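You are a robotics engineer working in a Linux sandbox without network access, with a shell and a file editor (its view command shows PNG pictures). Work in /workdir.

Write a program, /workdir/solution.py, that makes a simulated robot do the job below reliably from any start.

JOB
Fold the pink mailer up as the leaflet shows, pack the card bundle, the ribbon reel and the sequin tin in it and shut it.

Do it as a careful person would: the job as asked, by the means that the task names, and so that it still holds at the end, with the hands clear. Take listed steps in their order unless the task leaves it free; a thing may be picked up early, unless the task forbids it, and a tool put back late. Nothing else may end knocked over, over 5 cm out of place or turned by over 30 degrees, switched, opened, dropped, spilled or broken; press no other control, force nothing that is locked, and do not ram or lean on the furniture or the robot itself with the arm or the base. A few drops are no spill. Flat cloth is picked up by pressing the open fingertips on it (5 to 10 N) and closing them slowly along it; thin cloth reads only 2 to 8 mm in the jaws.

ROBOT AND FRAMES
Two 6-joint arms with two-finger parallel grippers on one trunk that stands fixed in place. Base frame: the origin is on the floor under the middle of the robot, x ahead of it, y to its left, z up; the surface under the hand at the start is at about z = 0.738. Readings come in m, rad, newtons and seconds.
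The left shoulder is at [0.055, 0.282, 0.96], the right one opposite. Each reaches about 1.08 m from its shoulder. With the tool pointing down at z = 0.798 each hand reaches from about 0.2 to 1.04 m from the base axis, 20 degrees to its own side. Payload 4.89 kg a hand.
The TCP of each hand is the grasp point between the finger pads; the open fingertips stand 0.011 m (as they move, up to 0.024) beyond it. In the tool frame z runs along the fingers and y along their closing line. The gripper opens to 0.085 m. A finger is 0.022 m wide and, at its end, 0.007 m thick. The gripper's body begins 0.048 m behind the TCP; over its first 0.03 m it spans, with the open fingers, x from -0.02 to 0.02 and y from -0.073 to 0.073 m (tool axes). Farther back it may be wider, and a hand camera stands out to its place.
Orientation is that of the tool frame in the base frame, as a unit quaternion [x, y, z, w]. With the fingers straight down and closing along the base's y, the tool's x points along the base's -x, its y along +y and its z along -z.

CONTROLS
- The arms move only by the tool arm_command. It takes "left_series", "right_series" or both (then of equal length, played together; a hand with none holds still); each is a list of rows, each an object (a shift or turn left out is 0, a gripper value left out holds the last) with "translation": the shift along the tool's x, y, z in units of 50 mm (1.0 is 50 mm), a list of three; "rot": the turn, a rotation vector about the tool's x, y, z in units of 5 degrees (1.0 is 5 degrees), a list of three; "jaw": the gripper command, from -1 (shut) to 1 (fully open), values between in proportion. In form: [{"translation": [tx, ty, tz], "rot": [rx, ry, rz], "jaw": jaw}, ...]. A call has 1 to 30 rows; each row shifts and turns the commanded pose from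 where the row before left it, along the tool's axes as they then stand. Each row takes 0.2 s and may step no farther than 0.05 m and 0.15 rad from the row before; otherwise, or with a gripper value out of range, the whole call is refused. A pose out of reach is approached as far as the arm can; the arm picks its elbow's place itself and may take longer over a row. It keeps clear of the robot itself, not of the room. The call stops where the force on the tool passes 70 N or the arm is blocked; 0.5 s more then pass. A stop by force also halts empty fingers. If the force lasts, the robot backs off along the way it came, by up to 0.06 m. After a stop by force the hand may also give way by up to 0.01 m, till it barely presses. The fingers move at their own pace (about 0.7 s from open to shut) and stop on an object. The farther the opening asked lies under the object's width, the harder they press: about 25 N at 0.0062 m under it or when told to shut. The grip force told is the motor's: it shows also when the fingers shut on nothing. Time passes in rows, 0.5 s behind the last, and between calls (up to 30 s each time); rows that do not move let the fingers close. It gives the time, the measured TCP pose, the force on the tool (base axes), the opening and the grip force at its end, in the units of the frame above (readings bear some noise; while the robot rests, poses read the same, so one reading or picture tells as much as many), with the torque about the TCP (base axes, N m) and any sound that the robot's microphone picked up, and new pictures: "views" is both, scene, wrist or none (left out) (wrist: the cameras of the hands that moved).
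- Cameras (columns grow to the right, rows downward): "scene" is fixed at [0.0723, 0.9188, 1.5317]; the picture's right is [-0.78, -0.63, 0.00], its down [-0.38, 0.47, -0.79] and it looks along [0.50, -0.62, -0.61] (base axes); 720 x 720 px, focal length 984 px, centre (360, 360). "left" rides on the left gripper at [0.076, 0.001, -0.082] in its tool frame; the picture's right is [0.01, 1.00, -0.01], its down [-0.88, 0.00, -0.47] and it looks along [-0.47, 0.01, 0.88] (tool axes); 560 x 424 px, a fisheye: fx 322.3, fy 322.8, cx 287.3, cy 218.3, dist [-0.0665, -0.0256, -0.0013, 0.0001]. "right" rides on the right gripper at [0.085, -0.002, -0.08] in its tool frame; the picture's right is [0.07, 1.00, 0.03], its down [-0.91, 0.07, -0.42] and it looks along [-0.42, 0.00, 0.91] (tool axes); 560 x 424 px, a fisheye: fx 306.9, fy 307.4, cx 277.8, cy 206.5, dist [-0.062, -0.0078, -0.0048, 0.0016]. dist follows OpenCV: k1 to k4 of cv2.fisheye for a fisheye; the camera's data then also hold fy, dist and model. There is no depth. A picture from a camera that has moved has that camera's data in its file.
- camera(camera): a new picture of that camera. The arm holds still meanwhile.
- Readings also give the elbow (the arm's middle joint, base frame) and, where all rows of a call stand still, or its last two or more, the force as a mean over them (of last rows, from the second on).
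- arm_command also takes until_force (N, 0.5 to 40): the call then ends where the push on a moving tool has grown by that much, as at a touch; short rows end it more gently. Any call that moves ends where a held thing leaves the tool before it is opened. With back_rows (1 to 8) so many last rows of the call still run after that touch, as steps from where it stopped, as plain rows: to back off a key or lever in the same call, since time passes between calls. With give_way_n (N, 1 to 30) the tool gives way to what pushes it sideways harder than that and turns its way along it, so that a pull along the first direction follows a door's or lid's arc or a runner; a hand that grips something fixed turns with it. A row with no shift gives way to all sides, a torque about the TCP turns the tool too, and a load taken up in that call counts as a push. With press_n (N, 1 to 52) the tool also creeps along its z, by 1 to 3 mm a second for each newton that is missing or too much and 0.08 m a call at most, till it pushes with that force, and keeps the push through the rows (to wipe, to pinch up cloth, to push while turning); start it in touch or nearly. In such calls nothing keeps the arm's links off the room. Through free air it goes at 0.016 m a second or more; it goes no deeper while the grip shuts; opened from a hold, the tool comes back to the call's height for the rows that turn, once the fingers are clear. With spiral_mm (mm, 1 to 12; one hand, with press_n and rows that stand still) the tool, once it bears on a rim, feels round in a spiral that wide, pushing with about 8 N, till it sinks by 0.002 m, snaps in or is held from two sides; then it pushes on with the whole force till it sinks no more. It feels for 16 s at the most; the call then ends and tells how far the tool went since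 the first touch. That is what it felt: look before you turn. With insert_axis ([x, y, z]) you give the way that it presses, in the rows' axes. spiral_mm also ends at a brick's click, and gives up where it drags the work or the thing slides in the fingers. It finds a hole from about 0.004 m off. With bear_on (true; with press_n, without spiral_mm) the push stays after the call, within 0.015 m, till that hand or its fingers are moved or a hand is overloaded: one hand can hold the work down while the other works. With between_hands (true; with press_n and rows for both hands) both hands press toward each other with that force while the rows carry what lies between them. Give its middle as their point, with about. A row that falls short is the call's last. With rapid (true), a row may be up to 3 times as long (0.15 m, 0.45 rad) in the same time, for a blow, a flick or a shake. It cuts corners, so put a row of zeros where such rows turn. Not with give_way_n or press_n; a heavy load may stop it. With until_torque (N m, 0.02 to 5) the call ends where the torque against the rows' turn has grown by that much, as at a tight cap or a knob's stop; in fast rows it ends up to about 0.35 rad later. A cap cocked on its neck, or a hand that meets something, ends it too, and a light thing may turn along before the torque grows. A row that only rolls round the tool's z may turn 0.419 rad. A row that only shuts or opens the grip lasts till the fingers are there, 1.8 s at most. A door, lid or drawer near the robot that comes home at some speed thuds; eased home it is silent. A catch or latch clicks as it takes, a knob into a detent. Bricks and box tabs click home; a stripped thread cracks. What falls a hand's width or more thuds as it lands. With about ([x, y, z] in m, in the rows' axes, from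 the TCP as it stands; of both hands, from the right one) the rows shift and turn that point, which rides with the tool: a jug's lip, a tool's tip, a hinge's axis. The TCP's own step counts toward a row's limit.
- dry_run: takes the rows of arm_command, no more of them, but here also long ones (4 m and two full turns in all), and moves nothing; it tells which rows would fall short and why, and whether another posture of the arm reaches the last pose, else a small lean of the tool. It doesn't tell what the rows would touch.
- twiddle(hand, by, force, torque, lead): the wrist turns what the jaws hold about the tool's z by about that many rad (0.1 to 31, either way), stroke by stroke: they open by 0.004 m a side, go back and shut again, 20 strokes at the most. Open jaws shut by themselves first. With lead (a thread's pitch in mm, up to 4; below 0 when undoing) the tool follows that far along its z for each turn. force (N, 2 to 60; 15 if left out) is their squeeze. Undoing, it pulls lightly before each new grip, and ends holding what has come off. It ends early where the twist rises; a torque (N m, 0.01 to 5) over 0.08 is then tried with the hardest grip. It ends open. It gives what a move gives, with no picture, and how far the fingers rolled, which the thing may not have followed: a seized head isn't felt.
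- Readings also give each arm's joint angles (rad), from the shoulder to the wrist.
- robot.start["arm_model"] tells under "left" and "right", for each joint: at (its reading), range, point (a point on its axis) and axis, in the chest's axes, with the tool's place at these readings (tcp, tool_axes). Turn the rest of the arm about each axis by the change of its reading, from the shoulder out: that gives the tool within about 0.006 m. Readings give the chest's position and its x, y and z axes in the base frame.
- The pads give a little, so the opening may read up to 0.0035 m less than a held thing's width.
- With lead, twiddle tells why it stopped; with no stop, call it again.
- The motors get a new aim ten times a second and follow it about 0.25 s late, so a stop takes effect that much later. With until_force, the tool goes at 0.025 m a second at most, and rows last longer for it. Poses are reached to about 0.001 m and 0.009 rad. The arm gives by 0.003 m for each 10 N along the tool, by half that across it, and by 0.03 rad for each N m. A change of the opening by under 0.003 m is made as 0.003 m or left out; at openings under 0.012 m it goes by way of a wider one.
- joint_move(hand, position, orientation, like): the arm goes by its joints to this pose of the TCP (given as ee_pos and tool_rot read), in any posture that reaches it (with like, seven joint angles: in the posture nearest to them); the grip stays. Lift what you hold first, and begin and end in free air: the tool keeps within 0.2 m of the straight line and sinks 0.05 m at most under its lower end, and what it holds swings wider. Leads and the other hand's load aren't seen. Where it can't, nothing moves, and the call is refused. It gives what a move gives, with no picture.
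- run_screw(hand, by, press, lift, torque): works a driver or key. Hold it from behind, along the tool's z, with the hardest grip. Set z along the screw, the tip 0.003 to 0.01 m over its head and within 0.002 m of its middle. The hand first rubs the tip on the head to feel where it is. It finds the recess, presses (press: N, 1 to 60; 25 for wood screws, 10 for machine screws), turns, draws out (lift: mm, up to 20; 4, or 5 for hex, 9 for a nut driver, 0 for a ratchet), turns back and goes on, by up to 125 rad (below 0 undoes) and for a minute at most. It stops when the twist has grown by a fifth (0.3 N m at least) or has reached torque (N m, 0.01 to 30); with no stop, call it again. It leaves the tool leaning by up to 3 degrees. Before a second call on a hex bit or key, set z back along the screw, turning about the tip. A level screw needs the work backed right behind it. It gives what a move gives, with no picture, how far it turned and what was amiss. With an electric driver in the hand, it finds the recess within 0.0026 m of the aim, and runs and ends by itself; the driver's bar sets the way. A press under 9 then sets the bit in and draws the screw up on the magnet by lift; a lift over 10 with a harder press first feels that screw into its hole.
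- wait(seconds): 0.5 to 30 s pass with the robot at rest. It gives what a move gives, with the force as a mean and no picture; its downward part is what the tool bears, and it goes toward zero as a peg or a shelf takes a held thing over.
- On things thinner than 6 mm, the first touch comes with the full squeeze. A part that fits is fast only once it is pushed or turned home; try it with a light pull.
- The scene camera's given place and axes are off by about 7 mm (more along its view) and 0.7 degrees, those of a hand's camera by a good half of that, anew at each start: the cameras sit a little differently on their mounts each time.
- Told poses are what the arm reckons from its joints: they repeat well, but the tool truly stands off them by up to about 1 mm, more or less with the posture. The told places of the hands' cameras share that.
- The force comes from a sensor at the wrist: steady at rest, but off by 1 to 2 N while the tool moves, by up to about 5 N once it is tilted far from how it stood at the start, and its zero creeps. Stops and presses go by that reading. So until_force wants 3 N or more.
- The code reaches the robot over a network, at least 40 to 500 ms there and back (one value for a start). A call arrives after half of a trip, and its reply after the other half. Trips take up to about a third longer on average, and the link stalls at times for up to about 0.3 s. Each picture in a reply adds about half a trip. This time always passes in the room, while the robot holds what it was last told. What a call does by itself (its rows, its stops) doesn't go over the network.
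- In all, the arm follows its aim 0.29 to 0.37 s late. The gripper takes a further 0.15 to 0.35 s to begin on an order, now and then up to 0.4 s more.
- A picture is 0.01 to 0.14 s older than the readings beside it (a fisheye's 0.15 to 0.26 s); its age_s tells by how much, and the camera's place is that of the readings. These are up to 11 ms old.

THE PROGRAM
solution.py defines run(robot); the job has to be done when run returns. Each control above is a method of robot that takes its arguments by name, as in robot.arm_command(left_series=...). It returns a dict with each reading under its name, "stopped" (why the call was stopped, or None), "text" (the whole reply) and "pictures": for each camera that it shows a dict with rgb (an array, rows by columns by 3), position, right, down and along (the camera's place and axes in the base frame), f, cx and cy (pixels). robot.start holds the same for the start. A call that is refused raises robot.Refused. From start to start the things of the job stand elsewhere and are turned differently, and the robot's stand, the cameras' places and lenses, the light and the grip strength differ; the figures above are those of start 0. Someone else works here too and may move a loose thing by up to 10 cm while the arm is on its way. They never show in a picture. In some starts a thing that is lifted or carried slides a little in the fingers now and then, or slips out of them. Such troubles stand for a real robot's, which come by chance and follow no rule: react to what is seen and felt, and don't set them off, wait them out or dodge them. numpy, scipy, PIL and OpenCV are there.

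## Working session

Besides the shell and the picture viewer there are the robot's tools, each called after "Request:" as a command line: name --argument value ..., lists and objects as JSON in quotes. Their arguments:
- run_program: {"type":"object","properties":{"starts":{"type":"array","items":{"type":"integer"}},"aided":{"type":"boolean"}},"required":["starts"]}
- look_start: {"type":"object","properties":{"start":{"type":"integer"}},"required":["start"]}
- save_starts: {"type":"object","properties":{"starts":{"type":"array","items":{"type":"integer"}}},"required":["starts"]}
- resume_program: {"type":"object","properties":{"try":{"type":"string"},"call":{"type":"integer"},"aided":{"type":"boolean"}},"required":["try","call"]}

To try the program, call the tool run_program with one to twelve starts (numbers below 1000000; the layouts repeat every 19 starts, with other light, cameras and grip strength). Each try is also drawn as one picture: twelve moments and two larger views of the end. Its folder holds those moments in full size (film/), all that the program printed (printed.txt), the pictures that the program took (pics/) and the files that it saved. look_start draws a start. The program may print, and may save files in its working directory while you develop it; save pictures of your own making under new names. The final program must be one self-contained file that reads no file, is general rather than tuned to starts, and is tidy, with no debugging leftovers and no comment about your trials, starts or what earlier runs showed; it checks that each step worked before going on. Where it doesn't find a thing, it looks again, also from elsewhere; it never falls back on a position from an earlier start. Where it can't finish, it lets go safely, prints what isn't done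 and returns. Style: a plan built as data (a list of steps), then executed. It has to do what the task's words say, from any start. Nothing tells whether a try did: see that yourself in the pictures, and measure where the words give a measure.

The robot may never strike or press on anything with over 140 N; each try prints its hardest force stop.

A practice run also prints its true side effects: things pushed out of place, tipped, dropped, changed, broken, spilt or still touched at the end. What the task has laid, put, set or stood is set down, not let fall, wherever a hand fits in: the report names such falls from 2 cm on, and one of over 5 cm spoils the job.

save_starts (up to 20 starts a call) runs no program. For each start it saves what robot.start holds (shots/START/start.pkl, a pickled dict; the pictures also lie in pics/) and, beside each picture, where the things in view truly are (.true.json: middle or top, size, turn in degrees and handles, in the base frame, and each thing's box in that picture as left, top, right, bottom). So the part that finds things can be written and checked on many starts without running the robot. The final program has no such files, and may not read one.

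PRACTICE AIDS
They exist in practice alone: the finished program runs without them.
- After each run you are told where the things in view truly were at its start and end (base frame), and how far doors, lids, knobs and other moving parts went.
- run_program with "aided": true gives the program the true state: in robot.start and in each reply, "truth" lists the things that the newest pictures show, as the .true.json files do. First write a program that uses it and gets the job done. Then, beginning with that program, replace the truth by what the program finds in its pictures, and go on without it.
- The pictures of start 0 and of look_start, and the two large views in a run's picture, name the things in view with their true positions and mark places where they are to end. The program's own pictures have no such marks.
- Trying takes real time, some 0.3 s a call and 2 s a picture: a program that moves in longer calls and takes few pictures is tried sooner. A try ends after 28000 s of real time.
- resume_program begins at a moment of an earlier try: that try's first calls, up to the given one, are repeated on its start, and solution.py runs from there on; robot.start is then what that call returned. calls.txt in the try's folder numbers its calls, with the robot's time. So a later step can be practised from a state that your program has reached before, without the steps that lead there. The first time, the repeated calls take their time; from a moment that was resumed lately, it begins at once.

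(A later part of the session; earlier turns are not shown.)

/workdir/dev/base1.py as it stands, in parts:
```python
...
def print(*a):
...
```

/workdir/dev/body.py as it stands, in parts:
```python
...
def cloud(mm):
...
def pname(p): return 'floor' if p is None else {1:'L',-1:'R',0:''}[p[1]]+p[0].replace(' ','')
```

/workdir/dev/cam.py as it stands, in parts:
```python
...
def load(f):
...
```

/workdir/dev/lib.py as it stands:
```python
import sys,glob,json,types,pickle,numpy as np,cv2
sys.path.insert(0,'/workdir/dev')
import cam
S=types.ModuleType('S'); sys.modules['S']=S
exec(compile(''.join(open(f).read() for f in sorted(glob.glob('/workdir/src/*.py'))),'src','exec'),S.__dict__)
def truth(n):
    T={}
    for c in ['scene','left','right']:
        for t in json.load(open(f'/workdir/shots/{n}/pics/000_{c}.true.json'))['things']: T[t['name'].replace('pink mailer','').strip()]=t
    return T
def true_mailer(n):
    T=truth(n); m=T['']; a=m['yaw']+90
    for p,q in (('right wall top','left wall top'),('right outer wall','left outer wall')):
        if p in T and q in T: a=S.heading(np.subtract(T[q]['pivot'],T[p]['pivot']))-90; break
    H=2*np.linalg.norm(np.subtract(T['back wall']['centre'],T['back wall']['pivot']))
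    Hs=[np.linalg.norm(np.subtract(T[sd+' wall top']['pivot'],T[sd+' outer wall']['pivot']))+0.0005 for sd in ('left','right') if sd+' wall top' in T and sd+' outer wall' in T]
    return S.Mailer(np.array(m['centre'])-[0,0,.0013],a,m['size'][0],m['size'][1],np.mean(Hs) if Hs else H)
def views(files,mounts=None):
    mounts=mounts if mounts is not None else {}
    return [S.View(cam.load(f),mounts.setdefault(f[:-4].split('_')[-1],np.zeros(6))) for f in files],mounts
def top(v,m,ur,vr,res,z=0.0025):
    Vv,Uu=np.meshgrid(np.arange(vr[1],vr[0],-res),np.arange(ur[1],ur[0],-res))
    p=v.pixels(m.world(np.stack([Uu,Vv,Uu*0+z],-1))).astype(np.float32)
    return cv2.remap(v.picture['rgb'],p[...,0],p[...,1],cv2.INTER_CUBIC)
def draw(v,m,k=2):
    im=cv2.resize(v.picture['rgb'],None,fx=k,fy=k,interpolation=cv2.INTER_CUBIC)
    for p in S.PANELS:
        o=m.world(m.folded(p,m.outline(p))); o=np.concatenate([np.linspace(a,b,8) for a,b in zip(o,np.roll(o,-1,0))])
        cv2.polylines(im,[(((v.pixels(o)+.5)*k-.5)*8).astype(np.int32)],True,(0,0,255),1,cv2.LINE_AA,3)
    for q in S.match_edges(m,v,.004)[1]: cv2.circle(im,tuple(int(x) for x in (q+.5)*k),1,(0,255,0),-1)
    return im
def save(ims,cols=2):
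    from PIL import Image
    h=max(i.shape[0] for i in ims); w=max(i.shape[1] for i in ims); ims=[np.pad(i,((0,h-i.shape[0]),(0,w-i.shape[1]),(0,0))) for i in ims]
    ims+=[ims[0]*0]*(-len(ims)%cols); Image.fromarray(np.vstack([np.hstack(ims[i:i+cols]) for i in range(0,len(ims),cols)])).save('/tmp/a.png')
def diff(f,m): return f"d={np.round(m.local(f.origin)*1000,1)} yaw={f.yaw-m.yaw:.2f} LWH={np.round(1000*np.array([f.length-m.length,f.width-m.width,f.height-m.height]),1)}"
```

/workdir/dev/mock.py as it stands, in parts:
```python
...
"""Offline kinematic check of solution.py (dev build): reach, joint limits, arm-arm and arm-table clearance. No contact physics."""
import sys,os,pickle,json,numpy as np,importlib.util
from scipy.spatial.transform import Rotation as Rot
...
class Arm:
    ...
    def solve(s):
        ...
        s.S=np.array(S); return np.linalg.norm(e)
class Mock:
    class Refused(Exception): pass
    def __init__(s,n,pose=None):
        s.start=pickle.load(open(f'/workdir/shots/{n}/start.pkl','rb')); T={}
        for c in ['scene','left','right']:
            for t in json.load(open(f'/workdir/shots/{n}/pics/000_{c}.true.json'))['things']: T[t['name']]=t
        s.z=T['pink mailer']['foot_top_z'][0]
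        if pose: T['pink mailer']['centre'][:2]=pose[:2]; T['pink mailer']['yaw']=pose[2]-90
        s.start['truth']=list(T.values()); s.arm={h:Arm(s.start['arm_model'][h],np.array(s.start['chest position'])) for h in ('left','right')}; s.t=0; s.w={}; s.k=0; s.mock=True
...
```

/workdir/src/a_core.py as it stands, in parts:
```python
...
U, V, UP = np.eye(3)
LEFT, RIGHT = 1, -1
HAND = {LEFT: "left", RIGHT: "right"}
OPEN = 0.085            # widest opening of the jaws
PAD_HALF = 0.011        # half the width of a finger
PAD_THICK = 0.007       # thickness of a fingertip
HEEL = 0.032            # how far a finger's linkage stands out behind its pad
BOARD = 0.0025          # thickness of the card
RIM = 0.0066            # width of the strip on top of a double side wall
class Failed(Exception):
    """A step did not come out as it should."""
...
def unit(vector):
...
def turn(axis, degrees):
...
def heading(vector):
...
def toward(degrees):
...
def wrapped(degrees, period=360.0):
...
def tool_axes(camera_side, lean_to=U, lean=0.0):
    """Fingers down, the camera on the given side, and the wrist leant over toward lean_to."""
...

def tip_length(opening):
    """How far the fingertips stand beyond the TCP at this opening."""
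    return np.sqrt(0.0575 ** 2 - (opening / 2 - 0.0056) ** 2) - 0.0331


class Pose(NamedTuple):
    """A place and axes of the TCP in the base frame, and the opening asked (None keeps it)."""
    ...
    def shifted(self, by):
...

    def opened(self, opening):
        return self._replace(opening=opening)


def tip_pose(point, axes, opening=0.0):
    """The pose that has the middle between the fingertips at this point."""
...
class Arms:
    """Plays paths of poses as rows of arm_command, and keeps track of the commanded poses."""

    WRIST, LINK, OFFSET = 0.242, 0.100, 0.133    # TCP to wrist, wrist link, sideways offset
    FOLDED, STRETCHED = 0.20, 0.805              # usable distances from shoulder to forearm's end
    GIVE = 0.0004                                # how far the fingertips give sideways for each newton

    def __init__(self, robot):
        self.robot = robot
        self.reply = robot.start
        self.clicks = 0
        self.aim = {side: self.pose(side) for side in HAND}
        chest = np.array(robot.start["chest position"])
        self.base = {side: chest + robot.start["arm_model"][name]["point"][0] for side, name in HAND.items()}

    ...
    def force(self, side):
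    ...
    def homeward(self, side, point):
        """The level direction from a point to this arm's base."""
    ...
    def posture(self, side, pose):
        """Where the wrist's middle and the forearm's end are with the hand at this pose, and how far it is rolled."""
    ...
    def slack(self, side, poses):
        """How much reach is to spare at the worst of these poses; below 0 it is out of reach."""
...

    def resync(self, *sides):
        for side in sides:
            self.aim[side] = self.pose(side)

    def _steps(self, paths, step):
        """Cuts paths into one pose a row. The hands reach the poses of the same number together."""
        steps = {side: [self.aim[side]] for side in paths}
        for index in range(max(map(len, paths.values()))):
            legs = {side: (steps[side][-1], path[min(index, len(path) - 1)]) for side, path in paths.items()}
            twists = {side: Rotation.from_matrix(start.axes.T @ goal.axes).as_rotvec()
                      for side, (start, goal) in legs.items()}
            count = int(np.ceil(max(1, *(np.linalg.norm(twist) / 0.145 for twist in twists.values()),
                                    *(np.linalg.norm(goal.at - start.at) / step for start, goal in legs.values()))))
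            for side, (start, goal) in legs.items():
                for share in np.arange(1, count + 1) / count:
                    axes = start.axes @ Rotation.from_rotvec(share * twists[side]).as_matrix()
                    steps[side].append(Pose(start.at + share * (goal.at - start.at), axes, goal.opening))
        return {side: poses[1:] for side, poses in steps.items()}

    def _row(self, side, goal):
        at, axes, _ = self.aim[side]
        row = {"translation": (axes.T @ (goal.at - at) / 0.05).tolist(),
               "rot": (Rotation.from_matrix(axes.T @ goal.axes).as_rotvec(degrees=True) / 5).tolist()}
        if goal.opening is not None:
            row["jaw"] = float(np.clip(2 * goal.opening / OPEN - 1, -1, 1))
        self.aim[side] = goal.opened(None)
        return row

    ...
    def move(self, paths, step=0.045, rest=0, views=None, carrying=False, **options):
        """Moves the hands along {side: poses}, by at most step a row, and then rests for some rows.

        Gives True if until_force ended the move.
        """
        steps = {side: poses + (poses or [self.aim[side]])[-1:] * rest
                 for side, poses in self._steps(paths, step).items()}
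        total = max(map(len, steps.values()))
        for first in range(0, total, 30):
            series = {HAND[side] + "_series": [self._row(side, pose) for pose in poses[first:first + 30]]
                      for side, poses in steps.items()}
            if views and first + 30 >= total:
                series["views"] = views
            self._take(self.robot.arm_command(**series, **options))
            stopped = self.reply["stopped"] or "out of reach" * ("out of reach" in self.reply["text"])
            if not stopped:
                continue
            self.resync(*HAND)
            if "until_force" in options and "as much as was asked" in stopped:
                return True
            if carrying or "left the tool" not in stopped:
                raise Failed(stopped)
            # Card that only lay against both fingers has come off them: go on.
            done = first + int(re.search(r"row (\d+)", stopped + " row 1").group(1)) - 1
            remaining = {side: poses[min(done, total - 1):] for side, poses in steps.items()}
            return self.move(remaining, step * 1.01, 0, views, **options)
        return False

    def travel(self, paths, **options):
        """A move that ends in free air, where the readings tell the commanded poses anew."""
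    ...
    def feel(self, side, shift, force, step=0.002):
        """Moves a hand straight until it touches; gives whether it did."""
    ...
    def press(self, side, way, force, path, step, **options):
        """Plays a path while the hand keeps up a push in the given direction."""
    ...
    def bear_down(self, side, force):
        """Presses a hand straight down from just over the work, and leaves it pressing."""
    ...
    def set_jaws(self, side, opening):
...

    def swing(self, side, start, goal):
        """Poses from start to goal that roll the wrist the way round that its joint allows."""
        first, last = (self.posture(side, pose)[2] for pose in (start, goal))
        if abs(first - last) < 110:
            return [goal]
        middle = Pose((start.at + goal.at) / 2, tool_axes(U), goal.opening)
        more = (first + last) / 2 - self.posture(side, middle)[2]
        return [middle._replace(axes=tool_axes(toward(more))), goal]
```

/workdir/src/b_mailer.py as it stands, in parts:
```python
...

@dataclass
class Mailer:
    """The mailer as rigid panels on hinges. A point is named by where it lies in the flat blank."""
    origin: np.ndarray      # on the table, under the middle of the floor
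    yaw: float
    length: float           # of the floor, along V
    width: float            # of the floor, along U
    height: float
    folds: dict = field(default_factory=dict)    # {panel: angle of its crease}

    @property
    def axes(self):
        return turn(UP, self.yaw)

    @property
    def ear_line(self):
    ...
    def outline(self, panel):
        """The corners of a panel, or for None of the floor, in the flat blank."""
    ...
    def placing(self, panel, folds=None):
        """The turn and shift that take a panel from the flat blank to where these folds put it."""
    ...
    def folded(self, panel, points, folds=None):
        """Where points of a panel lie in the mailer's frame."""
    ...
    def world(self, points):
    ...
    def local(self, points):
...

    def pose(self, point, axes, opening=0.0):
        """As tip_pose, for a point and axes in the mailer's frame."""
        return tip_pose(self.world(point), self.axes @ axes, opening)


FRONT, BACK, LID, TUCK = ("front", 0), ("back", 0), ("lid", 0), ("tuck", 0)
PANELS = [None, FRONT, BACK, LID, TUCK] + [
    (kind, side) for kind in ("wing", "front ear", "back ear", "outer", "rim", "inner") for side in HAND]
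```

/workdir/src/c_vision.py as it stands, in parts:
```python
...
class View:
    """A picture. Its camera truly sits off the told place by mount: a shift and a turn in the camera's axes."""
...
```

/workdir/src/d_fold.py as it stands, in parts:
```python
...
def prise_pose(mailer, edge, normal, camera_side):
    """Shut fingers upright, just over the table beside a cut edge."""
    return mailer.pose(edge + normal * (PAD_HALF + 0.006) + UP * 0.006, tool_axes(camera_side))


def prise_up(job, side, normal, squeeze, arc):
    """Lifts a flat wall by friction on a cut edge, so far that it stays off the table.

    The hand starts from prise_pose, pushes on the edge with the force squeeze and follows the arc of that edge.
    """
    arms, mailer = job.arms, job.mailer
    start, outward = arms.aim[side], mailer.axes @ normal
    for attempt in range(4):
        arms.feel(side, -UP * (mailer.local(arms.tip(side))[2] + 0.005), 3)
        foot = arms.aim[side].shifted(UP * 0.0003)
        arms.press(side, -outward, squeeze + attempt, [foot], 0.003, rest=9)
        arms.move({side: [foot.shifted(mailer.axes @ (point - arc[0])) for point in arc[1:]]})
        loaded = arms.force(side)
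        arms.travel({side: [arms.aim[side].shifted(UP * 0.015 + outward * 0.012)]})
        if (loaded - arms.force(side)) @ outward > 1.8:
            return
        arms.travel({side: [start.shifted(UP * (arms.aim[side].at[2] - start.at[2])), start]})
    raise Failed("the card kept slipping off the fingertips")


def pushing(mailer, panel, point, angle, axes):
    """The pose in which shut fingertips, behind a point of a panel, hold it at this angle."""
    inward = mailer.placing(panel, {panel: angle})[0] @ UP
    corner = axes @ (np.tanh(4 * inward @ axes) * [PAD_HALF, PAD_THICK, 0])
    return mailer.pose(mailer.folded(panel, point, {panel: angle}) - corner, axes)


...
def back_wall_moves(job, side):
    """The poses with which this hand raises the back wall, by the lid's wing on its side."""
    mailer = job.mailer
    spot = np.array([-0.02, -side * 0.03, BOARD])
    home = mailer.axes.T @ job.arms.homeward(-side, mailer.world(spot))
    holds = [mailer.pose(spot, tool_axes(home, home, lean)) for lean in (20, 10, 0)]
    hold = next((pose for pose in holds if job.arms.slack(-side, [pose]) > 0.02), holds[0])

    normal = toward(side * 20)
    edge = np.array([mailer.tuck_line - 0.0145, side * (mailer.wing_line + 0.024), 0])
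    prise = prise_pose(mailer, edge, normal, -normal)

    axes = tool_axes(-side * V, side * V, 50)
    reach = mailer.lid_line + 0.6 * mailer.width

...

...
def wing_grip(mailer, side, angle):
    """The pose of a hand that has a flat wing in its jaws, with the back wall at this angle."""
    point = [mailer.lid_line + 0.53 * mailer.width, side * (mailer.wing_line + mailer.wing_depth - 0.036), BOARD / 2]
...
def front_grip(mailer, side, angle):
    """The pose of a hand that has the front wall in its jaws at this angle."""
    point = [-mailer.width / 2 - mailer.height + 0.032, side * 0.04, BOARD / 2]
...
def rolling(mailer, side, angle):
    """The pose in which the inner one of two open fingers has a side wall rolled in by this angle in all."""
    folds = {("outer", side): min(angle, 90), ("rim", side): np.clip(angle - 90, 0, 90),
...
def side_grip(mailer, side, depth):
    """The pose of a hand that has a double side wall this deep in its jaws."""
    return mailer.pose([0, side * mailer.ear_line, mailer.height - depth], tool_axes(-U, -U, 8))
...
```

Request:
resume_program --try "042_start0" --call 104 --aided true

```text
start 0: the program ran to its end; ended at 302 s after 13 calls; force stops 0; side effects: none; picture: runs/043_start0/film.png
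truly, at the start (base frame, m): pink mailer middle [0.604, 0.19, 0.739], turned -88.0 degrees; card bundle middle [0.778, -0.031, 0.751], turned 53.0 degrees; pink mailer inside top [0.609, 0.19, 0.741], turned -88.0 degrees; ribbon reel middle [0.815, -0.127, 0.751], turned 34.0 degrees; sequin tin middle [0.805, -0.198, 0.752], turned -122.0 degrees; pink mailer left front ear middle [0.506, 0.313, 0.739], turned to -0.0 degrees (shut 90.0, open 0.0); pink mailer left outer wall middle [0.599, 0.323, 0.739], turned to 0.0 degrees (shut 90.0, open 0.0); pink mailer front wall middle [0.509, 0.186, 0.739], turned to 0.0 degrees (shut 90.0, open 0.0); pink mailer left wall top middle [0.598, 0.358, 0.739], turned to 0.0 degrees (shut 90.0, open 0.0); pink mailer left inner wall middle [0.597, 0.392, 0.739], turned to 0.0 degrees (shut 90.0, open 0.0); pink mailer left back ear middle [0.694, 0.32, 0.739], turned to 0.0 degrees (shut 90.0, open 0.0); pink mailer back wall middle [0.7, 0.193, 0.739], turned to -0.0 degrees (shut 90.0, open 0.0); pink mailer right front ear middle [0.514, 0.06, 0.739], turned to -0.0 degrees (shut 90.0, open 0.0); pink mailer right outer wall middle [0.609, 0.056, 0.739], turned to 0.0 degrees (shut 90.0, open 0.0); mug middle [0.685, -0.416, 0.789], turned -142.0 degrees; pink mailer left lid wing middle [0.789, 0.31, 0.739], turned to 0.0 degrees (shut 90.0, open 0.0)
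truly, at the end (base frame, m): pink mailer middle [0.608, 0.188, 0.739], turned -85.0 degrees; card bundle middle [0.778, -0.031, 0.751], turned 53.0 degrees; pink mailer inside top [0.612, 0.188, 0.741], turned -85.0 degrees; ribbon reel middle [0.815, -0.127, 0.751], turned 34.0 degrees; pink mailer left wall top middle [0.599, 0.286, 0.801], turned to 94.9 degrees (shut 90.0, open 0.0); pink mailer right lid wing middle [0.679, 0.081, 0.865], turned to 19.4 degrees (shut 90.0, open 0.0); pink mailer left lid wing middle [0.667, 0.307, 0.864], turned to 0.9 degrees (shut 90.0, open 0.0); pink mailer right wall top middle [0.62, 0.043, 0.789], turned to 1.2 degrees (shut 90.0, open 0.0); pink mailer right inner wall middle [0.622, 0.022, 0.816], turned to 1.3 degrees (shut 90.0, open 0.0); pink mailer right front ear middle [0.58, 0.087, 0.769], turned to 91.4 degrees (shut 90.0, open 0.0); pink mailer right back ear middle [0.653, 0.091, 0.77], turned to 86.2 degrees (shut 90.0, open 0.0); pink mailer right outer wall middle [0.618, 0.065, 0.763], turned to 49.0 degrees (shut 90.0, open 0.0); pink mailer left outer wall middle [0.599, 0.289, 0.771], turned to 89.6 degrees (shut 90.0, open 0.0); pink mailer left inner wall middle [0.6, 0.283, 0.77], turned to 85.4 degrees (shut 90.0, open 0.0); pink mailer left front ear middle [0.563, 0.283, 0.769], turned to 89.6 degrees (shut 90.0, open 0.0); pink mailer left back ear middle [0.636, 0.289, 0.77], turned to 89.6 degrees (shut 90.0, open 0.0)
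truly, parts that move: pink mailer left front ear turns from 90 (shut) to 0 (open) degrees: -0 at the start, -0 to 90 on the way, 89.6 at the end; pink mailer left outer wall turns from 90 (shut) to 0 (open) degrees: 0 at the start, 0 to 90.4 on the way, 89.6 at the end; pink mailer front wall turns from 90 (shut) to 0 (open) degrees: 0 at the start, 0 to 92.1 on the way, 89.3 at the end; pink mailer left wall top turns from 90 (shut) to 0 (open) degrees: 0 at the start, 0 to 99.2 on the way, 94.9 at the end; pink mailer left inner wall turns from 90 (shut) to 0 (open) degrees: 0 at the start, 0 to 98.8 on the way, 85.4 at the end; pink mailer left back ear turns from 90 (shut) to 0 (open) degrees: 0 at the start, 0 to 90 on the way, 89.6 at the end; pink mailer back wall turns from 90 (shut) to 0 (open) degrees: -0 at the start, -0 to 92.1 on the way, 88.8 at the end; pink mailer right front ear turns from 90 (shut) to 0 (open) degrees: -0 at the start, -0 to 93.5 on the way, 91.4 at the end
```

```bash
cd /workdir && dev/l
```

```text
/workdir/runs/043_start0
== xp () t=271 real=0 call=104 F=88 B=88 lid=-3 Lfe=88 Lbe=88 Lo=50 Lt=1 Li=1 Rfe=92 Rbe=88 Ro=49 Rt=1 Ri=1 Rw=16 |box(1,-0,1) y-0 t0
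105 xp:2 l o58.1; 
106 xp:3 l o57.5; Lfe=90 Lbe=90 Lo=90 Lt=12 Li=10 Rw=18
107 xp:4 l F(1,1,2) e(1,1,2) o57.5; Lt=65 Li=13
108 xp:5 l F(1,-2,2) o37.7; Lt=99 Li=53
109 xp:7 l F(-2,-7,15) e(1,-2,7) o18.7; Lt=80 Li=88
110 xp:8 l F(-3,2,28) e(2,0,11) o9.2; Lt=82 Li=99 heard: click, click
111 xp:9 l e(2,0,11) o30.3; 
112 xp:10 l; 
113 xp:11 l e(-0,-0,12);  touch
114 xp:12 l F(-8,-0,47) e(-0,-0,-2); Lt=95 Li=85
115 xp:13 l e(-0,0,-22); 
== let_go () t=300 real=43 call=115 F=89 B=89 lid=-3 Lfe=90 Lbe=90 Lo=90 Lt=95 Li=85 Rfe=92 Rbe=87 Ro=49 Rt=1 Ri=1 Rw=17 |box(1,-1,1) y-0 t0
116 let_go:6 r o27.2; Rw=19
== snap () t=301 real=45 call=116 F=89 B=89 lid=-2 Lfe=90 Lbe=90 Lo=90 Lt=95 Li=85 Rfe=91 Rbe=86 Ro=49 Rt=1 Ri=1 Rw=19 |box(2,-1,1) y1 t0
117 snap:1  taken
== end t=301 real=45 call=117 F=89 B=89 lid=-2 Lfe=90 Lbe=90 Lo=90 Lt=95 Li=85 Rfe=91 Rbe=86 Ro=49 Rt=1 Ri=1 Rw=19 |box(2,-1,1) y1 t0
```

```bash
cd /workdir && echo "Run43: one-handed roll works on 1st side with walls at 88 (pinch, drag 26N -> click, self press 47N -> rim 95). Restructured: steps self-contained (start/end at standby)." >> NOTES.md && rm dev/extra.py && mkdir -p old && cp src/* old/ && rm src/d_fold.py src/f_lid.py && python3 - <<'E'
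p='src/a_core.py'; s=open(p).read()
s=s.replace('''def tip_length(opening):''','''def tilt_and_heading(axes):
    """The rotation vector that leans upright fingers to these axes, and the heading of the camera before that."""
    tilt = Rotation.align_vectors([axes[:, 2]], [-UP])[0]
    return tilt.as_rotvec(), heading(tilt.inv().apply(axes[:, 0]))


def tip_length(opening):''')
s=s.replace('''    def opened(self, opening):''','''    def backed(self, distance):
        return self.shifted(-distance * self.axes[:, 2])

    def opened(self, opening):''')
s=s.replace('''    def resync(self, *sides):''','''    def easiest(self, side, choices):
        """The first of these lists of poses that is well within reach, or else the one that comes nearest."""
        return max(choices, key=lambda poses: min(self.slack(side, poses), 0.02))

    def bulk(self, side, pose):
        """The middles and radii of balls that cover the hand and the forearm."""
        wrist, forearm, _ = self.posture(side, pose)
        half = (forearm - self.base[side]) / 2
        rise = unit(np.cross(np.cross(half, UP), half)) * np.sqrt(max(0.0, self.BONE ** 2 - half @ half))
        finger = (pose.opening or 0.0) / 2
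        hand = np.array([(0, 0, -0.1, 0.043), (0, 0, -0.16, 0.043), (*CAMERA, 0.03), (-0.045, 0, -0.12, 0.02)] + [
            (0, way * y, z, radius) for way in (-1, 1)
            for y, z, radius in ((finger + 0.003, 0.008, 0.012), (finger + 0.016, -0.035, 0.02), (0.047, -0.07, 0.02))])
        arm = np.vstack([np.linspace(wrist, forearm, 4), np.linspace(forearm, forearm - half + rise, 7)])
        return np.vstack([pose.at + hand[:, :3] @ pose.axes.T, arm]), np.append(hand[:, 3], np.full(len(arm), 0.055))

    def gap(self, poses):
        """How far apart the two arms are at {side: pose}."""
        (left, left_radii), (right, right_radii) = (self.bulk(side, poses[side]) for side in HAND)
        return (np.linalg.norm(left[:, None] - right, axis=2) - left_radii[:, None] - right_radii).min()

    def resync(self, *sides):''')
a=s.index('    def _steps('); b=s.index('    def _row(')
s=s[:a]+'''    def _leg(self, side, start, goal):
        """The place, tilt and heading at the start, and their change, with the wrist rolling the way that it can."""
        first, last = (np.hstack([pose.at, *tilt_and_heading(pose.axes)]) for pose in (start, goal))
        change, roll = last - first, self.posture(side, goal)[2] - self.posture(side, start)[2]
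        change[6] = roll + wrapped(change[6] - roll)
        return first, change

    def steps(self, paths, step):
        """Cuts paths into one pose a row. The hands reach the poses of the same number together."""
        steps = {side: [self.aim[side]] for side in paths}
        for index in range(max(map(len, paths.values()))):
            goals = {side: path[min(index, len(path) - 1)] for side, path in paths.items()}
            legs = {side: self._leg(side, steps[side][-1], goal) for side, goal in goals.items()}
            count = 1 + int(max(max(np.linalg.norm(change[:3]) / step,
                                    (np.linalg.norm(change[3:6]) + np.radians(abs(change[6]))) / 0.148)
                                for _, change in legs.values()))
            for side, (first, change) in legs.items():
                for state in np.linspace(first, first + change, count + 1)[1:]:
                    axes = Rotation.from_rotvec(state[3:6]).as_matrix() @ tool_axes(toward(state[6]))
                    steps[side].append(Pose(state[:3], axes, goals[side].opening))
        return {side: poses[1:] for side, poses in steps.items()}

'''+s[b:]
s=s.replace('self._steps(paths','self.steps(paths')
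s=s.replace('''            stopped = self.reply["stopped"] or "out of reach" * ("out of reach" in self.reply["text"])
''','''            stopped = self.reply["stopped"] or ("out of reach" in self.reply["text"] and "a pose was out of reach")
''')
s=s[:s.index('\n    def swing(')]
s=s.replace('''    FOLDED, STRETCHED''','''    BONE = 0.41                                  # length of the upper arm and of the forearm
    FOLDED, STRETCHED''')
s=s.replace('''BOARD = 0.0025 ''','''CAMERA = (0.08, 0, -0.08)    # about where a hand's camera sits in its tool frame
BOARD = 0.0025 ''')
s=s.replace('''        self.aim = {side: self.pose(side) for side in HAND}
''','''        self.aim = {side: self.pose(side) for side in HAND}
        self.home = dict(self.aim)
''')
open(p,'w').write(s)

p='src/b_mailer.py'; s=open(p).read()
s=s.replace('''    def pose(self, point, axes, opening=0.0):''','''    def distances(self, points):
        """About how far these points of the base frame are from the card."""
        each = []
        for panel in PANELS:
            (axes, shift), corners = self.placing(panel), self.outline(panel)
            flat = (self.local(points) - shift) @ axes
            each.append(np.linalg.norm(flat - np.clip(flat, corners.min(axis=0), corners.max(axis=0)), axis=-1))
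        return np.min(each, axis=0)

    def pose(self, point, axes, opening=0.0):''')
s+='''

@dataclass
class Gift:
    """A thing to pack: a flat block or a flat disc."""
    name: str
    top: np.ndarray         # the middle of its upper face
    length: float
    width: float
    yaw: Optional[float]    # of its length; None for a disc


BUNDLE, REEL, TIN = "card bundle", "ribbon reel", "sequin tin"
GIFT_HEIGHT = 0.017
'''
open(p,'w').write(s)
E
cat > src/d_moves.py <<'E'


# ------------------------------------------------------ looking and holding

@dataclass
class Job:
    """What the steps share."""
    arms: Arms
    mailer: Optional[Mailer] = None
    gifts: dict = field(default_factory=dict)     # {name: Gift}
    mounts: dict = field(default_factory=dict)    # {camera: how it sits off its told place}

    @property
    def near(self):
        """The side whose arm stands nearer to the mailer."""
        return min(HAND, key=lambda side: np.linalg.norm(self.arms.base[side] - self.mailer.origin))

    def views(self):
        """The pictures that came with the last reply."""
        return [View(picture, self.mounts.setdefault(camera, np.zeros(6)))
                for camera, picture in self.arms.reply["pictures"].items()]


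def view_pose(job, side, target, offset, camera_side):
    """A pose within reach that has the hand's camera at about this offset from a target, looking at it."""
    upright, home = tool_axes(camera_side), job.arms.homeward(side, target + offset)

    def looking(nearer):
        eye = target + offset + nearer * home
        axes = Rotation.align_vectors([target - eye], [upright @ (-0.36, 0, 1)])[0].as_matrix() @ upright
        return [Pose(eye - axes @ CAMERA, axes, OPEN)]

    return job.arms.easiest(side, map(looking, sorted(np.arange(-0.2, 0.41, 0.04), key=abs)))[0]


def standby(job, side):
    """Where a hand waits: to its own side of the mailer, with its camera on it."""
    out = toward(heading(job.mailer.origin) + side * 90)
    return view_pose(job, side, job.mailer.origin + UP * 0.05, 0.29 * (out + UP), out)


def approach(job, goals, stretch=0.1, **options):
    """Brings hands to {side: pose}, the last stretch along their fingers."""
    job.arms.travel({side: [pose.backed(stretch), pose] for side, pose in goals.items()}, **options)


def withdraw(job, stretch=0.1):
    """Draws both hands back along their fingers and on to standby, where they take pictures."""
    arms, level = job.arms, job.mailer.origin[2] + job.mailer.top + 0.01
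    arms.travel({side: [aim.backed(stretch if aim.at[2] < level else 0), standby(job, side)]
                 for side, aim in arms.aim.items()}, rest=2, views="both")


def pinch(job, side, pose, what):
    """Shuts a hand at this pose on one layer of card."""
    job.arms.move({side: [pose.opened(0)]}, rest=5)
    if not 0.0005 < job.arms.opening(side) < 0.006:
        raise Failed(f"{what} is not in the jaws")


def locate(job):
    pass


def confirm(job, folds):
    """Looks whether these panels have stayed at about these angles."""
    job.mailer.folds.update(folds)
    withdraw(job)
    locate(job)
E
cat > src/e_fold.py <<'E'


# ------------------------------------------------------- placing the blank

def slide(job, goal):
    """Presses a hand on each flat side panel and slides the mailer to where goal lies."""
    arms, mailer = job.arms, job.mailer

    def on_panel(side, share):
        lying = replace(mailer, origin=mailer.origin + share * (goal.origin - mailer.origin),
                        yaw=mailer.yaw + share * wrapped(goal.yaw - mailer.yaw))
        return lying.world([-0.01, side * (mailer.length / 2 + 0.045), BOARD + 0.012])

    def hovering(side):
        home = arms.homeward(side, on_panel(side, 0.5))
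        return arms.easiest(side, ([tip_pose(on_panel(side, share), tool_axes(home, home, lean)) for share in (0, 1)]
                                   for lean in (0, 15, -15)))[0]

    approach(job, {side: hovering(side) for side in HAND})
    for side in HAND:
        if not arms.feel(side, -UP * 0.02, 4):
            raise Failed("a hand found nothing to press on")
    arms.move({side: [arms.aim[side].shifted(on_panel(side, share) - on_panel(side, 0) - UP * 0.003)
                      for share in np.linspace(0, 1, 9)] for side in HAND}, step=0.008)
    mailer.origin, mailer.yaw = goal.origin, goal.yaw
    confirm(job, {})


def face_the_robot(job):
    """Turns the blank, if it lies far askew, so that its lid points away from the robot."""
    skew = wrapped(job.mailer.yaw - heading(job.mailer.origin))
    if abs(skew) > 40:
        slide(job, replace(job.mailer, yaw=job.mailer.yaw - skew + np.sign(skew) * 15))


def make_room(job):
    mailer = job.mailer
    origin = mailer.origin + U * max(0, 0.54 - mailer.origin[0])
    slide(job, replace(mailer, origin=origin, yaw=heading(origin)))


# --------------------------------------------------------- the tray's folds

OVERFOLD = 133      # a crease keeps only some of its fold, so walls are folded this far
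SETTING_TIME = 6    # and held there for this many seconds


def prise_pose(mailer, edge, normal, camera_side):
    """Shut fingers upright, just over the table beside a cut edge."""
    return mailer.pose(edge + normal * (PAD_HALF + 0.006) + UP * 0.006, tool_axes(camera_side))


def prise_up(job, side, normal, squeeze, arc):
    """Lifts a flat wall by friction on a cut edge, so far that it stays off the table.

    The hand starts from prise_pose, pushes on the edge with the force squeeze and follows the arc of that edge.
    """
    arms, mailer = job.arms, job.mailer
    start, outward = arms.aim[side], mailer.axes @ normal
    height = mailer.local(arms.tip(side))[2]
    on_table = arms.feel(side, -UP * (height + 0.004), 3)
    foot = (arms.aim[side] if on_table else start.shifted(-UP * height)).shifted(UP * 0.0003)
    for attempt in range(4):
        arms.press(side, -outward, squeeze + attempt, [foot], 0.003, rest=9)
        arms.move({side: [foot.shifted(mailer.axes @ (point - arc[0])) for point in arc[1:]]})
        loaded = arms.force(side)
        arms.travel({side: [arms.aim[side].shifted(UP * 0.015 + outward * 0.012)]})
        if (loaded - arms.force(side)) @ outward > 1.8:
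            return
        arms.travel({side: [start.shifted(UP * (arms.aim[side].at[2] - start.at[2])), start]})
        arms.move({side: [foot]}, step=0.003)
    raise Failed("the card kept slipping off the fingertips")


def pushing(mailer, panel, point, angle, axes):
    """The pose in which shut fingertips, behind a point of a panel, hold it at this angle."""
    inward = mailer.placing(panel, {panel: angle})[0] @ UP
    corner = axes @ (np.tanh(4 * inward @ axes) * [PAD_HALF, PAD_THICK, 0])
    return mailer.pose(mailer.folded(panel, point, {panel: angle}) - corner, axes)


def wing_edge(mailer, side):
    """A point on the far edge of a flat wing, and that edge's normal."""
    tip, root = mailer.outline(("wing", side))[-2:] * (1, 1, 0)
    return root + 0.45 * (tip - root), unit(np.cross(tip - root, side * UP))


def wing_scoop(mailer, side):
    """The poses in which one of two open fingers gets under a lifted wing and raises the back wall by it."""
    def under(angle, depth):
        point = [mailer.lid_line + 0.6 * mailer.width, side * (mailer.wing_line + mailer.wing_depth - depth), 0]
        return mailer.pose(mailer.folded(BACK, point, {BACK: angle}) - U * OPEN / 2,
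                           tool_axes(-side * V, side * V, 50), OPEN)

    lowest = mailer.folds.get(BACK, 0) - 14
    return [under(max(angle, lowest), depth)
            for angle, depth in ((6, -0.015), (6, 0.022), (20, 0.024), (35, 0.026), (50, 0.029), (70, 0.033))]


def wing_grip(mailer, side, angle):
    """The pose of a hand that has a flat wing in its jaws, with the back wall at this angle."""
    point = [mailer.lid_line + 0.53 * mailer.width, side * (mailer.wing_line + mailer.wing_depth - 0.041), BOARD / 2]
    axes = turn(-V, angle - 90) @ tool_axes(-side * V, side * V, 50)
    return mailer.pose(mailer.folded(BACK, point, {BACK: angle}), axes)


def share_back_wall(job):
    """The hand that raises the back wall, and the pose in which the other one holds the floor down."""
    arms, mailer = job.arms, job.mailer

    def holds(side):
        spot = np.array([-0.02, -side * 0.03, BOARD + 0.006])
        home = mailer.axes.T @ arms.homeward(-side, mailer.world(spot))
        return [mailer.pose(spot, tool_axes(way, way, lean))
                for way in (home, unit(home - side * V)) for lean in (20, 10, 0)]

    def room(choice):
        side, hold = choice
        edge, normal = wing_edge(mailer, side)
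        poses = [prise_pose(mailer, edge, normal, -normal), *wing_scoop(mailer, side), wing_grip(mailer, side, 90)]
        return min(arms.slack(side, poses + [wing_grip(mailer, side, OVERFOLD)]), arms.slack(-side, [hold]),
                   *(arms.gap({side: pose, -side: hold}) for pose in poses))

    return max(((side, hold) for side in HAND for hold in holds(side)), key=room)


def raise_back_wall(job):
    arms, mailer = job.arms, job.mailer
    side, hold = share_back_wall(job)
    (edge, normal), scoop = wing_edge(mailer, side), wing_scoop(mailer, side)
    approach(job, {-side: hold})
    arms.bear_down(-side, 32)
    if mailer.folds.get(BACK, 0) < 12:
        approach(job, {side: prise_pose(mailer, edge, normal, -normal)}, 0.04)
        arc = [mailer.folded(LID, edge, {BACK: angle, LID: min(angle, 16)}) for angle in np.linspace(0, 6.6, 14) ** 2]
        prise_up(job, side, normal, 11, arc)
    arms.travel({side: [scoop[0].shifted(UP * 0.11), scoop[0]]})
    arms.move({side: scoop[1:]}, step=0.02)
    pinch(job, side, wing_grip(mailer, side, 90), "the lid's wing")
    mailer.folds[BACK] = 90
    arms.travel({-side: [arms.aim[-side].backed(0.05), standby(job, -side)]})
    arms.move({side: [wing_grip(mailer, side, angle) for angle in np.linspace(90, OVERFOLD + 4, 7)[1:]]})
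    arms.wait(SETTING_TIME)
    arms.move({side: [wing_grip(mailer, side, angle) for angle in np.linspace(OVERFOLD, 78, 8)]})
    arms.set_jaws(side, 0.06)
    confirm(job, {BACK: 75})


def raise_front_wall(job):
    arms, mailer, side = job.arms, job.mailer, -job.near
    edge = np.array([-mailer.width / 2 - mailer.height, side * 0.023, 0])

    def under(angle, share):
        axes = tool_axes(-U, -U, 20)
        point = mailer.folded(FRONT, edge + U * (1 - share) * mailer.height, {FRONT: angle})
        return mailer.pose(point + axes[:, 0] * PAD_HALF, axes)

    spot = [mailer.width / 2 - 0.04, side * 0.012, BOARD + 0.012]
    approach(job, {-side: mailer.pose(spot, tool_axes(-side * V, -side * V, 35))})
    arms.bear_down(-side, 46)
    if mailer.folds.get(FRONT, 0) < 18:
        approach(job, {side: prise_pose(mailer, edge, -U, -U)}, 0.04)
        prise_up(job, side, -U, 14, [mailer.folded(FRONT, edge, {FRONT: angle}) for angle in np.linspace(0, 50, 16)])
    arms.travel({side: [under(35, 1.3), under(9, 1.12)]})
    fold = ((10, 0.9), (25, 0.85), (45, 0.78), (65, 0.75), (85, 0.75), (105, 0.78), (120, 0.8), (OVERFOLD, 0.8))
    arms.move({side: [under(*way) for way in fold]}, step=0.012)
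    arms.wait(SETTING_TIME)
    arms.travel({side: [under(105, 0.8), under(75, 0.85), under(65, 1.4)]}, step=0.03)
    confirm(job, {FRONT: 75})


def ear_sweep(mailer, ear):
    """The poses in which a fingertip swings an ear in, well past square, keeping clear of the lid's wing."""
    kind, side = ear
    end, dodges = (1, (20, 20, 28)) if kind == "back ear" else (-1, (15, 5, -5))
    point = [end * (mailer.width / 2 + mailer.height - 0.033), side * (mailer.ear_line + mailer.ear_length - 0.014), 0]
    poses = []
    for angle in (-35, 0, 25, 50, 75, 100, 120, 140, 160):
        dodge, lean = (np.interp(angle, (0, 100, 150), values) for values in (dodges, (47, 47, 30)))
        axes = turn(-end * V, dodge) @ tool_axes(toward(side * 120), side * V, lean)
        poses.append(pushing(mailer, ear, point, angle, axes))
    return poses


def fold_ears(job, side):
    """The other hand stands on the floor, with its linkage spread to keep the long walls from passing upright."""
    arms, mailer = job.arms, job.mailer
    ears = [("back ear", side), ("front ear", side)]
    beside = mailer.pose([0, side * (mailer.length / 2 + 0.1), mailer.height], tool_axes(toward(side * 120), side * V, 40))
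    brace = mailer.pose([0, -side * 0.03, BOARD + 0.009], tool_axes(-side * V, -side * V, 15),
                        mailer.width + 0.008 - 2 * HEEL)
    approach(job, {-side: brace, side: beside})
    arms.bear_down(-side, 30)
    for ear in ears:
        if mailer.folds.get(ear, 0) < 80:
            sweep = ear_sweep(mailer, ear)
            arms.travel({side: [beside, sweep[0].shifted(mailer.axes @ V * side * 0.06), sweep[0]]})
            arms.move({side: sweep[1:]}, step=0.015)
            arms.wait(SETTING_TIME / 2)
            arms.move({side: sweep[-2:-6:-1]}, step=0.03)
            mailer.folds[ear] = 88
            arms.travel({side: [sweep[-5].backed(0.06)]})
    confirm(job, {ear: 88 for ear in ears})


def raise_side_wall(job, side):
    """The other hand tips the mailer by its front wall, so that a fingertip gets under the side panel."""
    arms, mailer = job.arms, job.mailer
    wall, out = ("outer", side), side * V
    axes = tool_axes(out, out, 35)

    def under(angle, inset):
        point = mailer.folded(wall, out * (mailer.side_end - inset), {wall: angle})
        return mailer.pose(point + axes[:, 0] * PAD_HALF, axes)

    spot = mailer.folded(FRONT, [-mailer.width / 2 - mailer.height + 0.032, -side * 0.04, BOARD / 2])
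    grip = mailer.pose(spot, turn(V, mailer.folds[FRONT] - 90) @ tool_axes(-out, -out, 10))
    approach(job, {-side: grip.opened(0.04), side: under(6.5, -0.02)})
    pinch(job, -side, grip, "the front wall")
    pivot, tilt = mailer.world(-out * mailer.roll_line), turn(mailer.axes @ U, side * 5.5)
    arms.move({-side: [Pose(pivot + tilt @ (grip.at - pivot), tilt @ grip.axes)]}, step=0.006)
    arms.move({side: [under(9, 0.012)]}, step=0.015)
    arms.move({side: [under(angle, 0.018) for angle in (20, 35, 50, 65, 80, 92, 102)],
               -side: [arms.aim[-side], grip]}, step=0.015)
    arms.wait(SETTING_TIME / 2)
    arms.move({side: [under(75, 0.018), under(48, 0.015), under(40, -0.03)]}, step=0.03)
    arms.set_jaws(-side, 0.03)
    confirm(job, {wall: 52})


def square_walls(job, side):
    """Fingertips on the two ears of this side draw the long walls upright and keep them so."""
    arms, mailer = job.arms, job.mailer
    approach(job, {side: mailer.pose([0, side * mailer.ear_line, mailer.height + 0.016], tool_axes(side * V), OPEN)}, 0.07)
    arms.press(side, -UP, 10, [], 0.002, rest=6)
    for opening in (0.07, 0.055, 0.04, 0.028):
        arms.press(side, -UP, 10, [arms.aim[side].opened(opening)], 0.002, rest=4)
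    arms.press(side, -UP, 18, [], 0.002, rest=6)
    if mailer.local(arms.tip(side))[2] < mailer.height - 0.03:
        raise Failed("the fingertips missed the ears")
    # The ears now stand on the floor, and the walls lean in too far for a rim to fit between them.
    arms.resync(side)
    level = arms.aim[side].at[2] + 0.005
    for _ in range(3):
        arms.move({side: [arms.aim[side].shifted(UP * (level - arms.pose(side).at[2]))]}, step=0.002)


def rolling(mailer, side, angle):
    """The pose in which the inner one of two open fingers has a side wall rolled in by this angle in all."""
    folds = {("outer", side): min(angle, 90), ("rim", side): np.clip(angle - 90, 0, 90),
             ("inner", side): max(angle - 180, 0)}
    reach = np.interp(angle, (190, 235), (0.04, min(mailer.height - 0.011, 0.058)))
    back_of_finger = PAD_THICK * (angle <= 180)
    touch = mailer.folded(("inner", side), side * (mailer.roll_line + RIM + reach + back_of_finger) * V, folds)
    opening = 0.058 if angle <= 180 else mailer.length / 2 + 0.008 - side * touch[1]
    axes = turn(-V, 8) @ tool_axes(-U, side * V, max(0, 90 - angle) / 2)
    return mailer.pose(touch + side * axes[:, 1] * (back_of_finger + opening / 2) + UP * 0.0025, axes, opening)


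def side_grip(mailer, side, depth):
    """The pose of a hand that has a double side wall this deep in its jaws."""
    return mailer.pose([0, side * mailer.ear_line, mailer.height - depth], tool_axes(-U, -U, 8))


def roll_side_wall(job, side):
    arms, mailer = job.arms, job.mailer
    other_done = ("inner", -side) in mailer.folds
    if other_done:
        approach(job, {-side: side_grip(mailer, -side, 0.03).opened(0.03)})
        arms.set_jaws(-side, 0)
    else:
        square_walls(job, -side)
    mailer.folds.update({FRONT: 88, BACK: 88})
    clicks, first = arms.clicks, rolling(mailer, side, 30)
    arms.travel({side: [first.backed(0.1).shifted(UP * 0.1), first.backed(0.1), first]})
    arms.move({side: [rolling(mailer, side, angle) for angle in range(50, 171, 20)]}, step=0.01)
    arms.move({side: [rolling(mailer, side, angle) for angle in range(185, 246, 15)]}, step=0.005)
    rolled = {(kind, side): 90 for kind in ("front ear", "back ear", "outer", "rim", "inner")}
    mailer.folds.update(rolled)
    deep = side_grip(mailer, side, min(mailer.height - 0.012, 0.057))
    for _ in range(3):
        arms.move({side: [deep]}, step=0.002, rest=4)
        arms.feel(side, -UP * 0.016, 26)
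        if arms.clicks - clicks >= 2:
            break
        arms.move({side: [deep.opened(0.025)]}, step=0.004)
    over = side_grip(mailer, side, -0.012)
    arms.set_jaws(side, 0.03)
    arms.travel({side: [over.opened(0.03), over.shifted(mailer.axes @ V * -side * 0.002)]}, rest=3)
    arms.feel(side, -UP * 0.02, 8)
    arms.press(side, -UP, 42, [], 0.002, rest=8)
    arms.travel({side: [over.backed(0.02)]})
    if other_done:
        arms.set_jaws(-side, 0.03)
    if arms.clicks == clicks:
        raise Failed("the side wall's tabs did not click home")
    confirm(job, rolled)
E
cat > src/f_pack.py <<'E'


# ----------------------------------------------------------------- packing

GRIP_HEIGHT = 0.004     # of the fingertips over the underside of a gift
TILT = 16               # a gift is tilted so far as it goes in, to keep the hand off the side wall


def berth(job, name):
    """Where a gift goes in the mailer's frame, and how far the hand leans to the front there.

    The bundle takes one half of the floor, and the reel and the tin share the other one.
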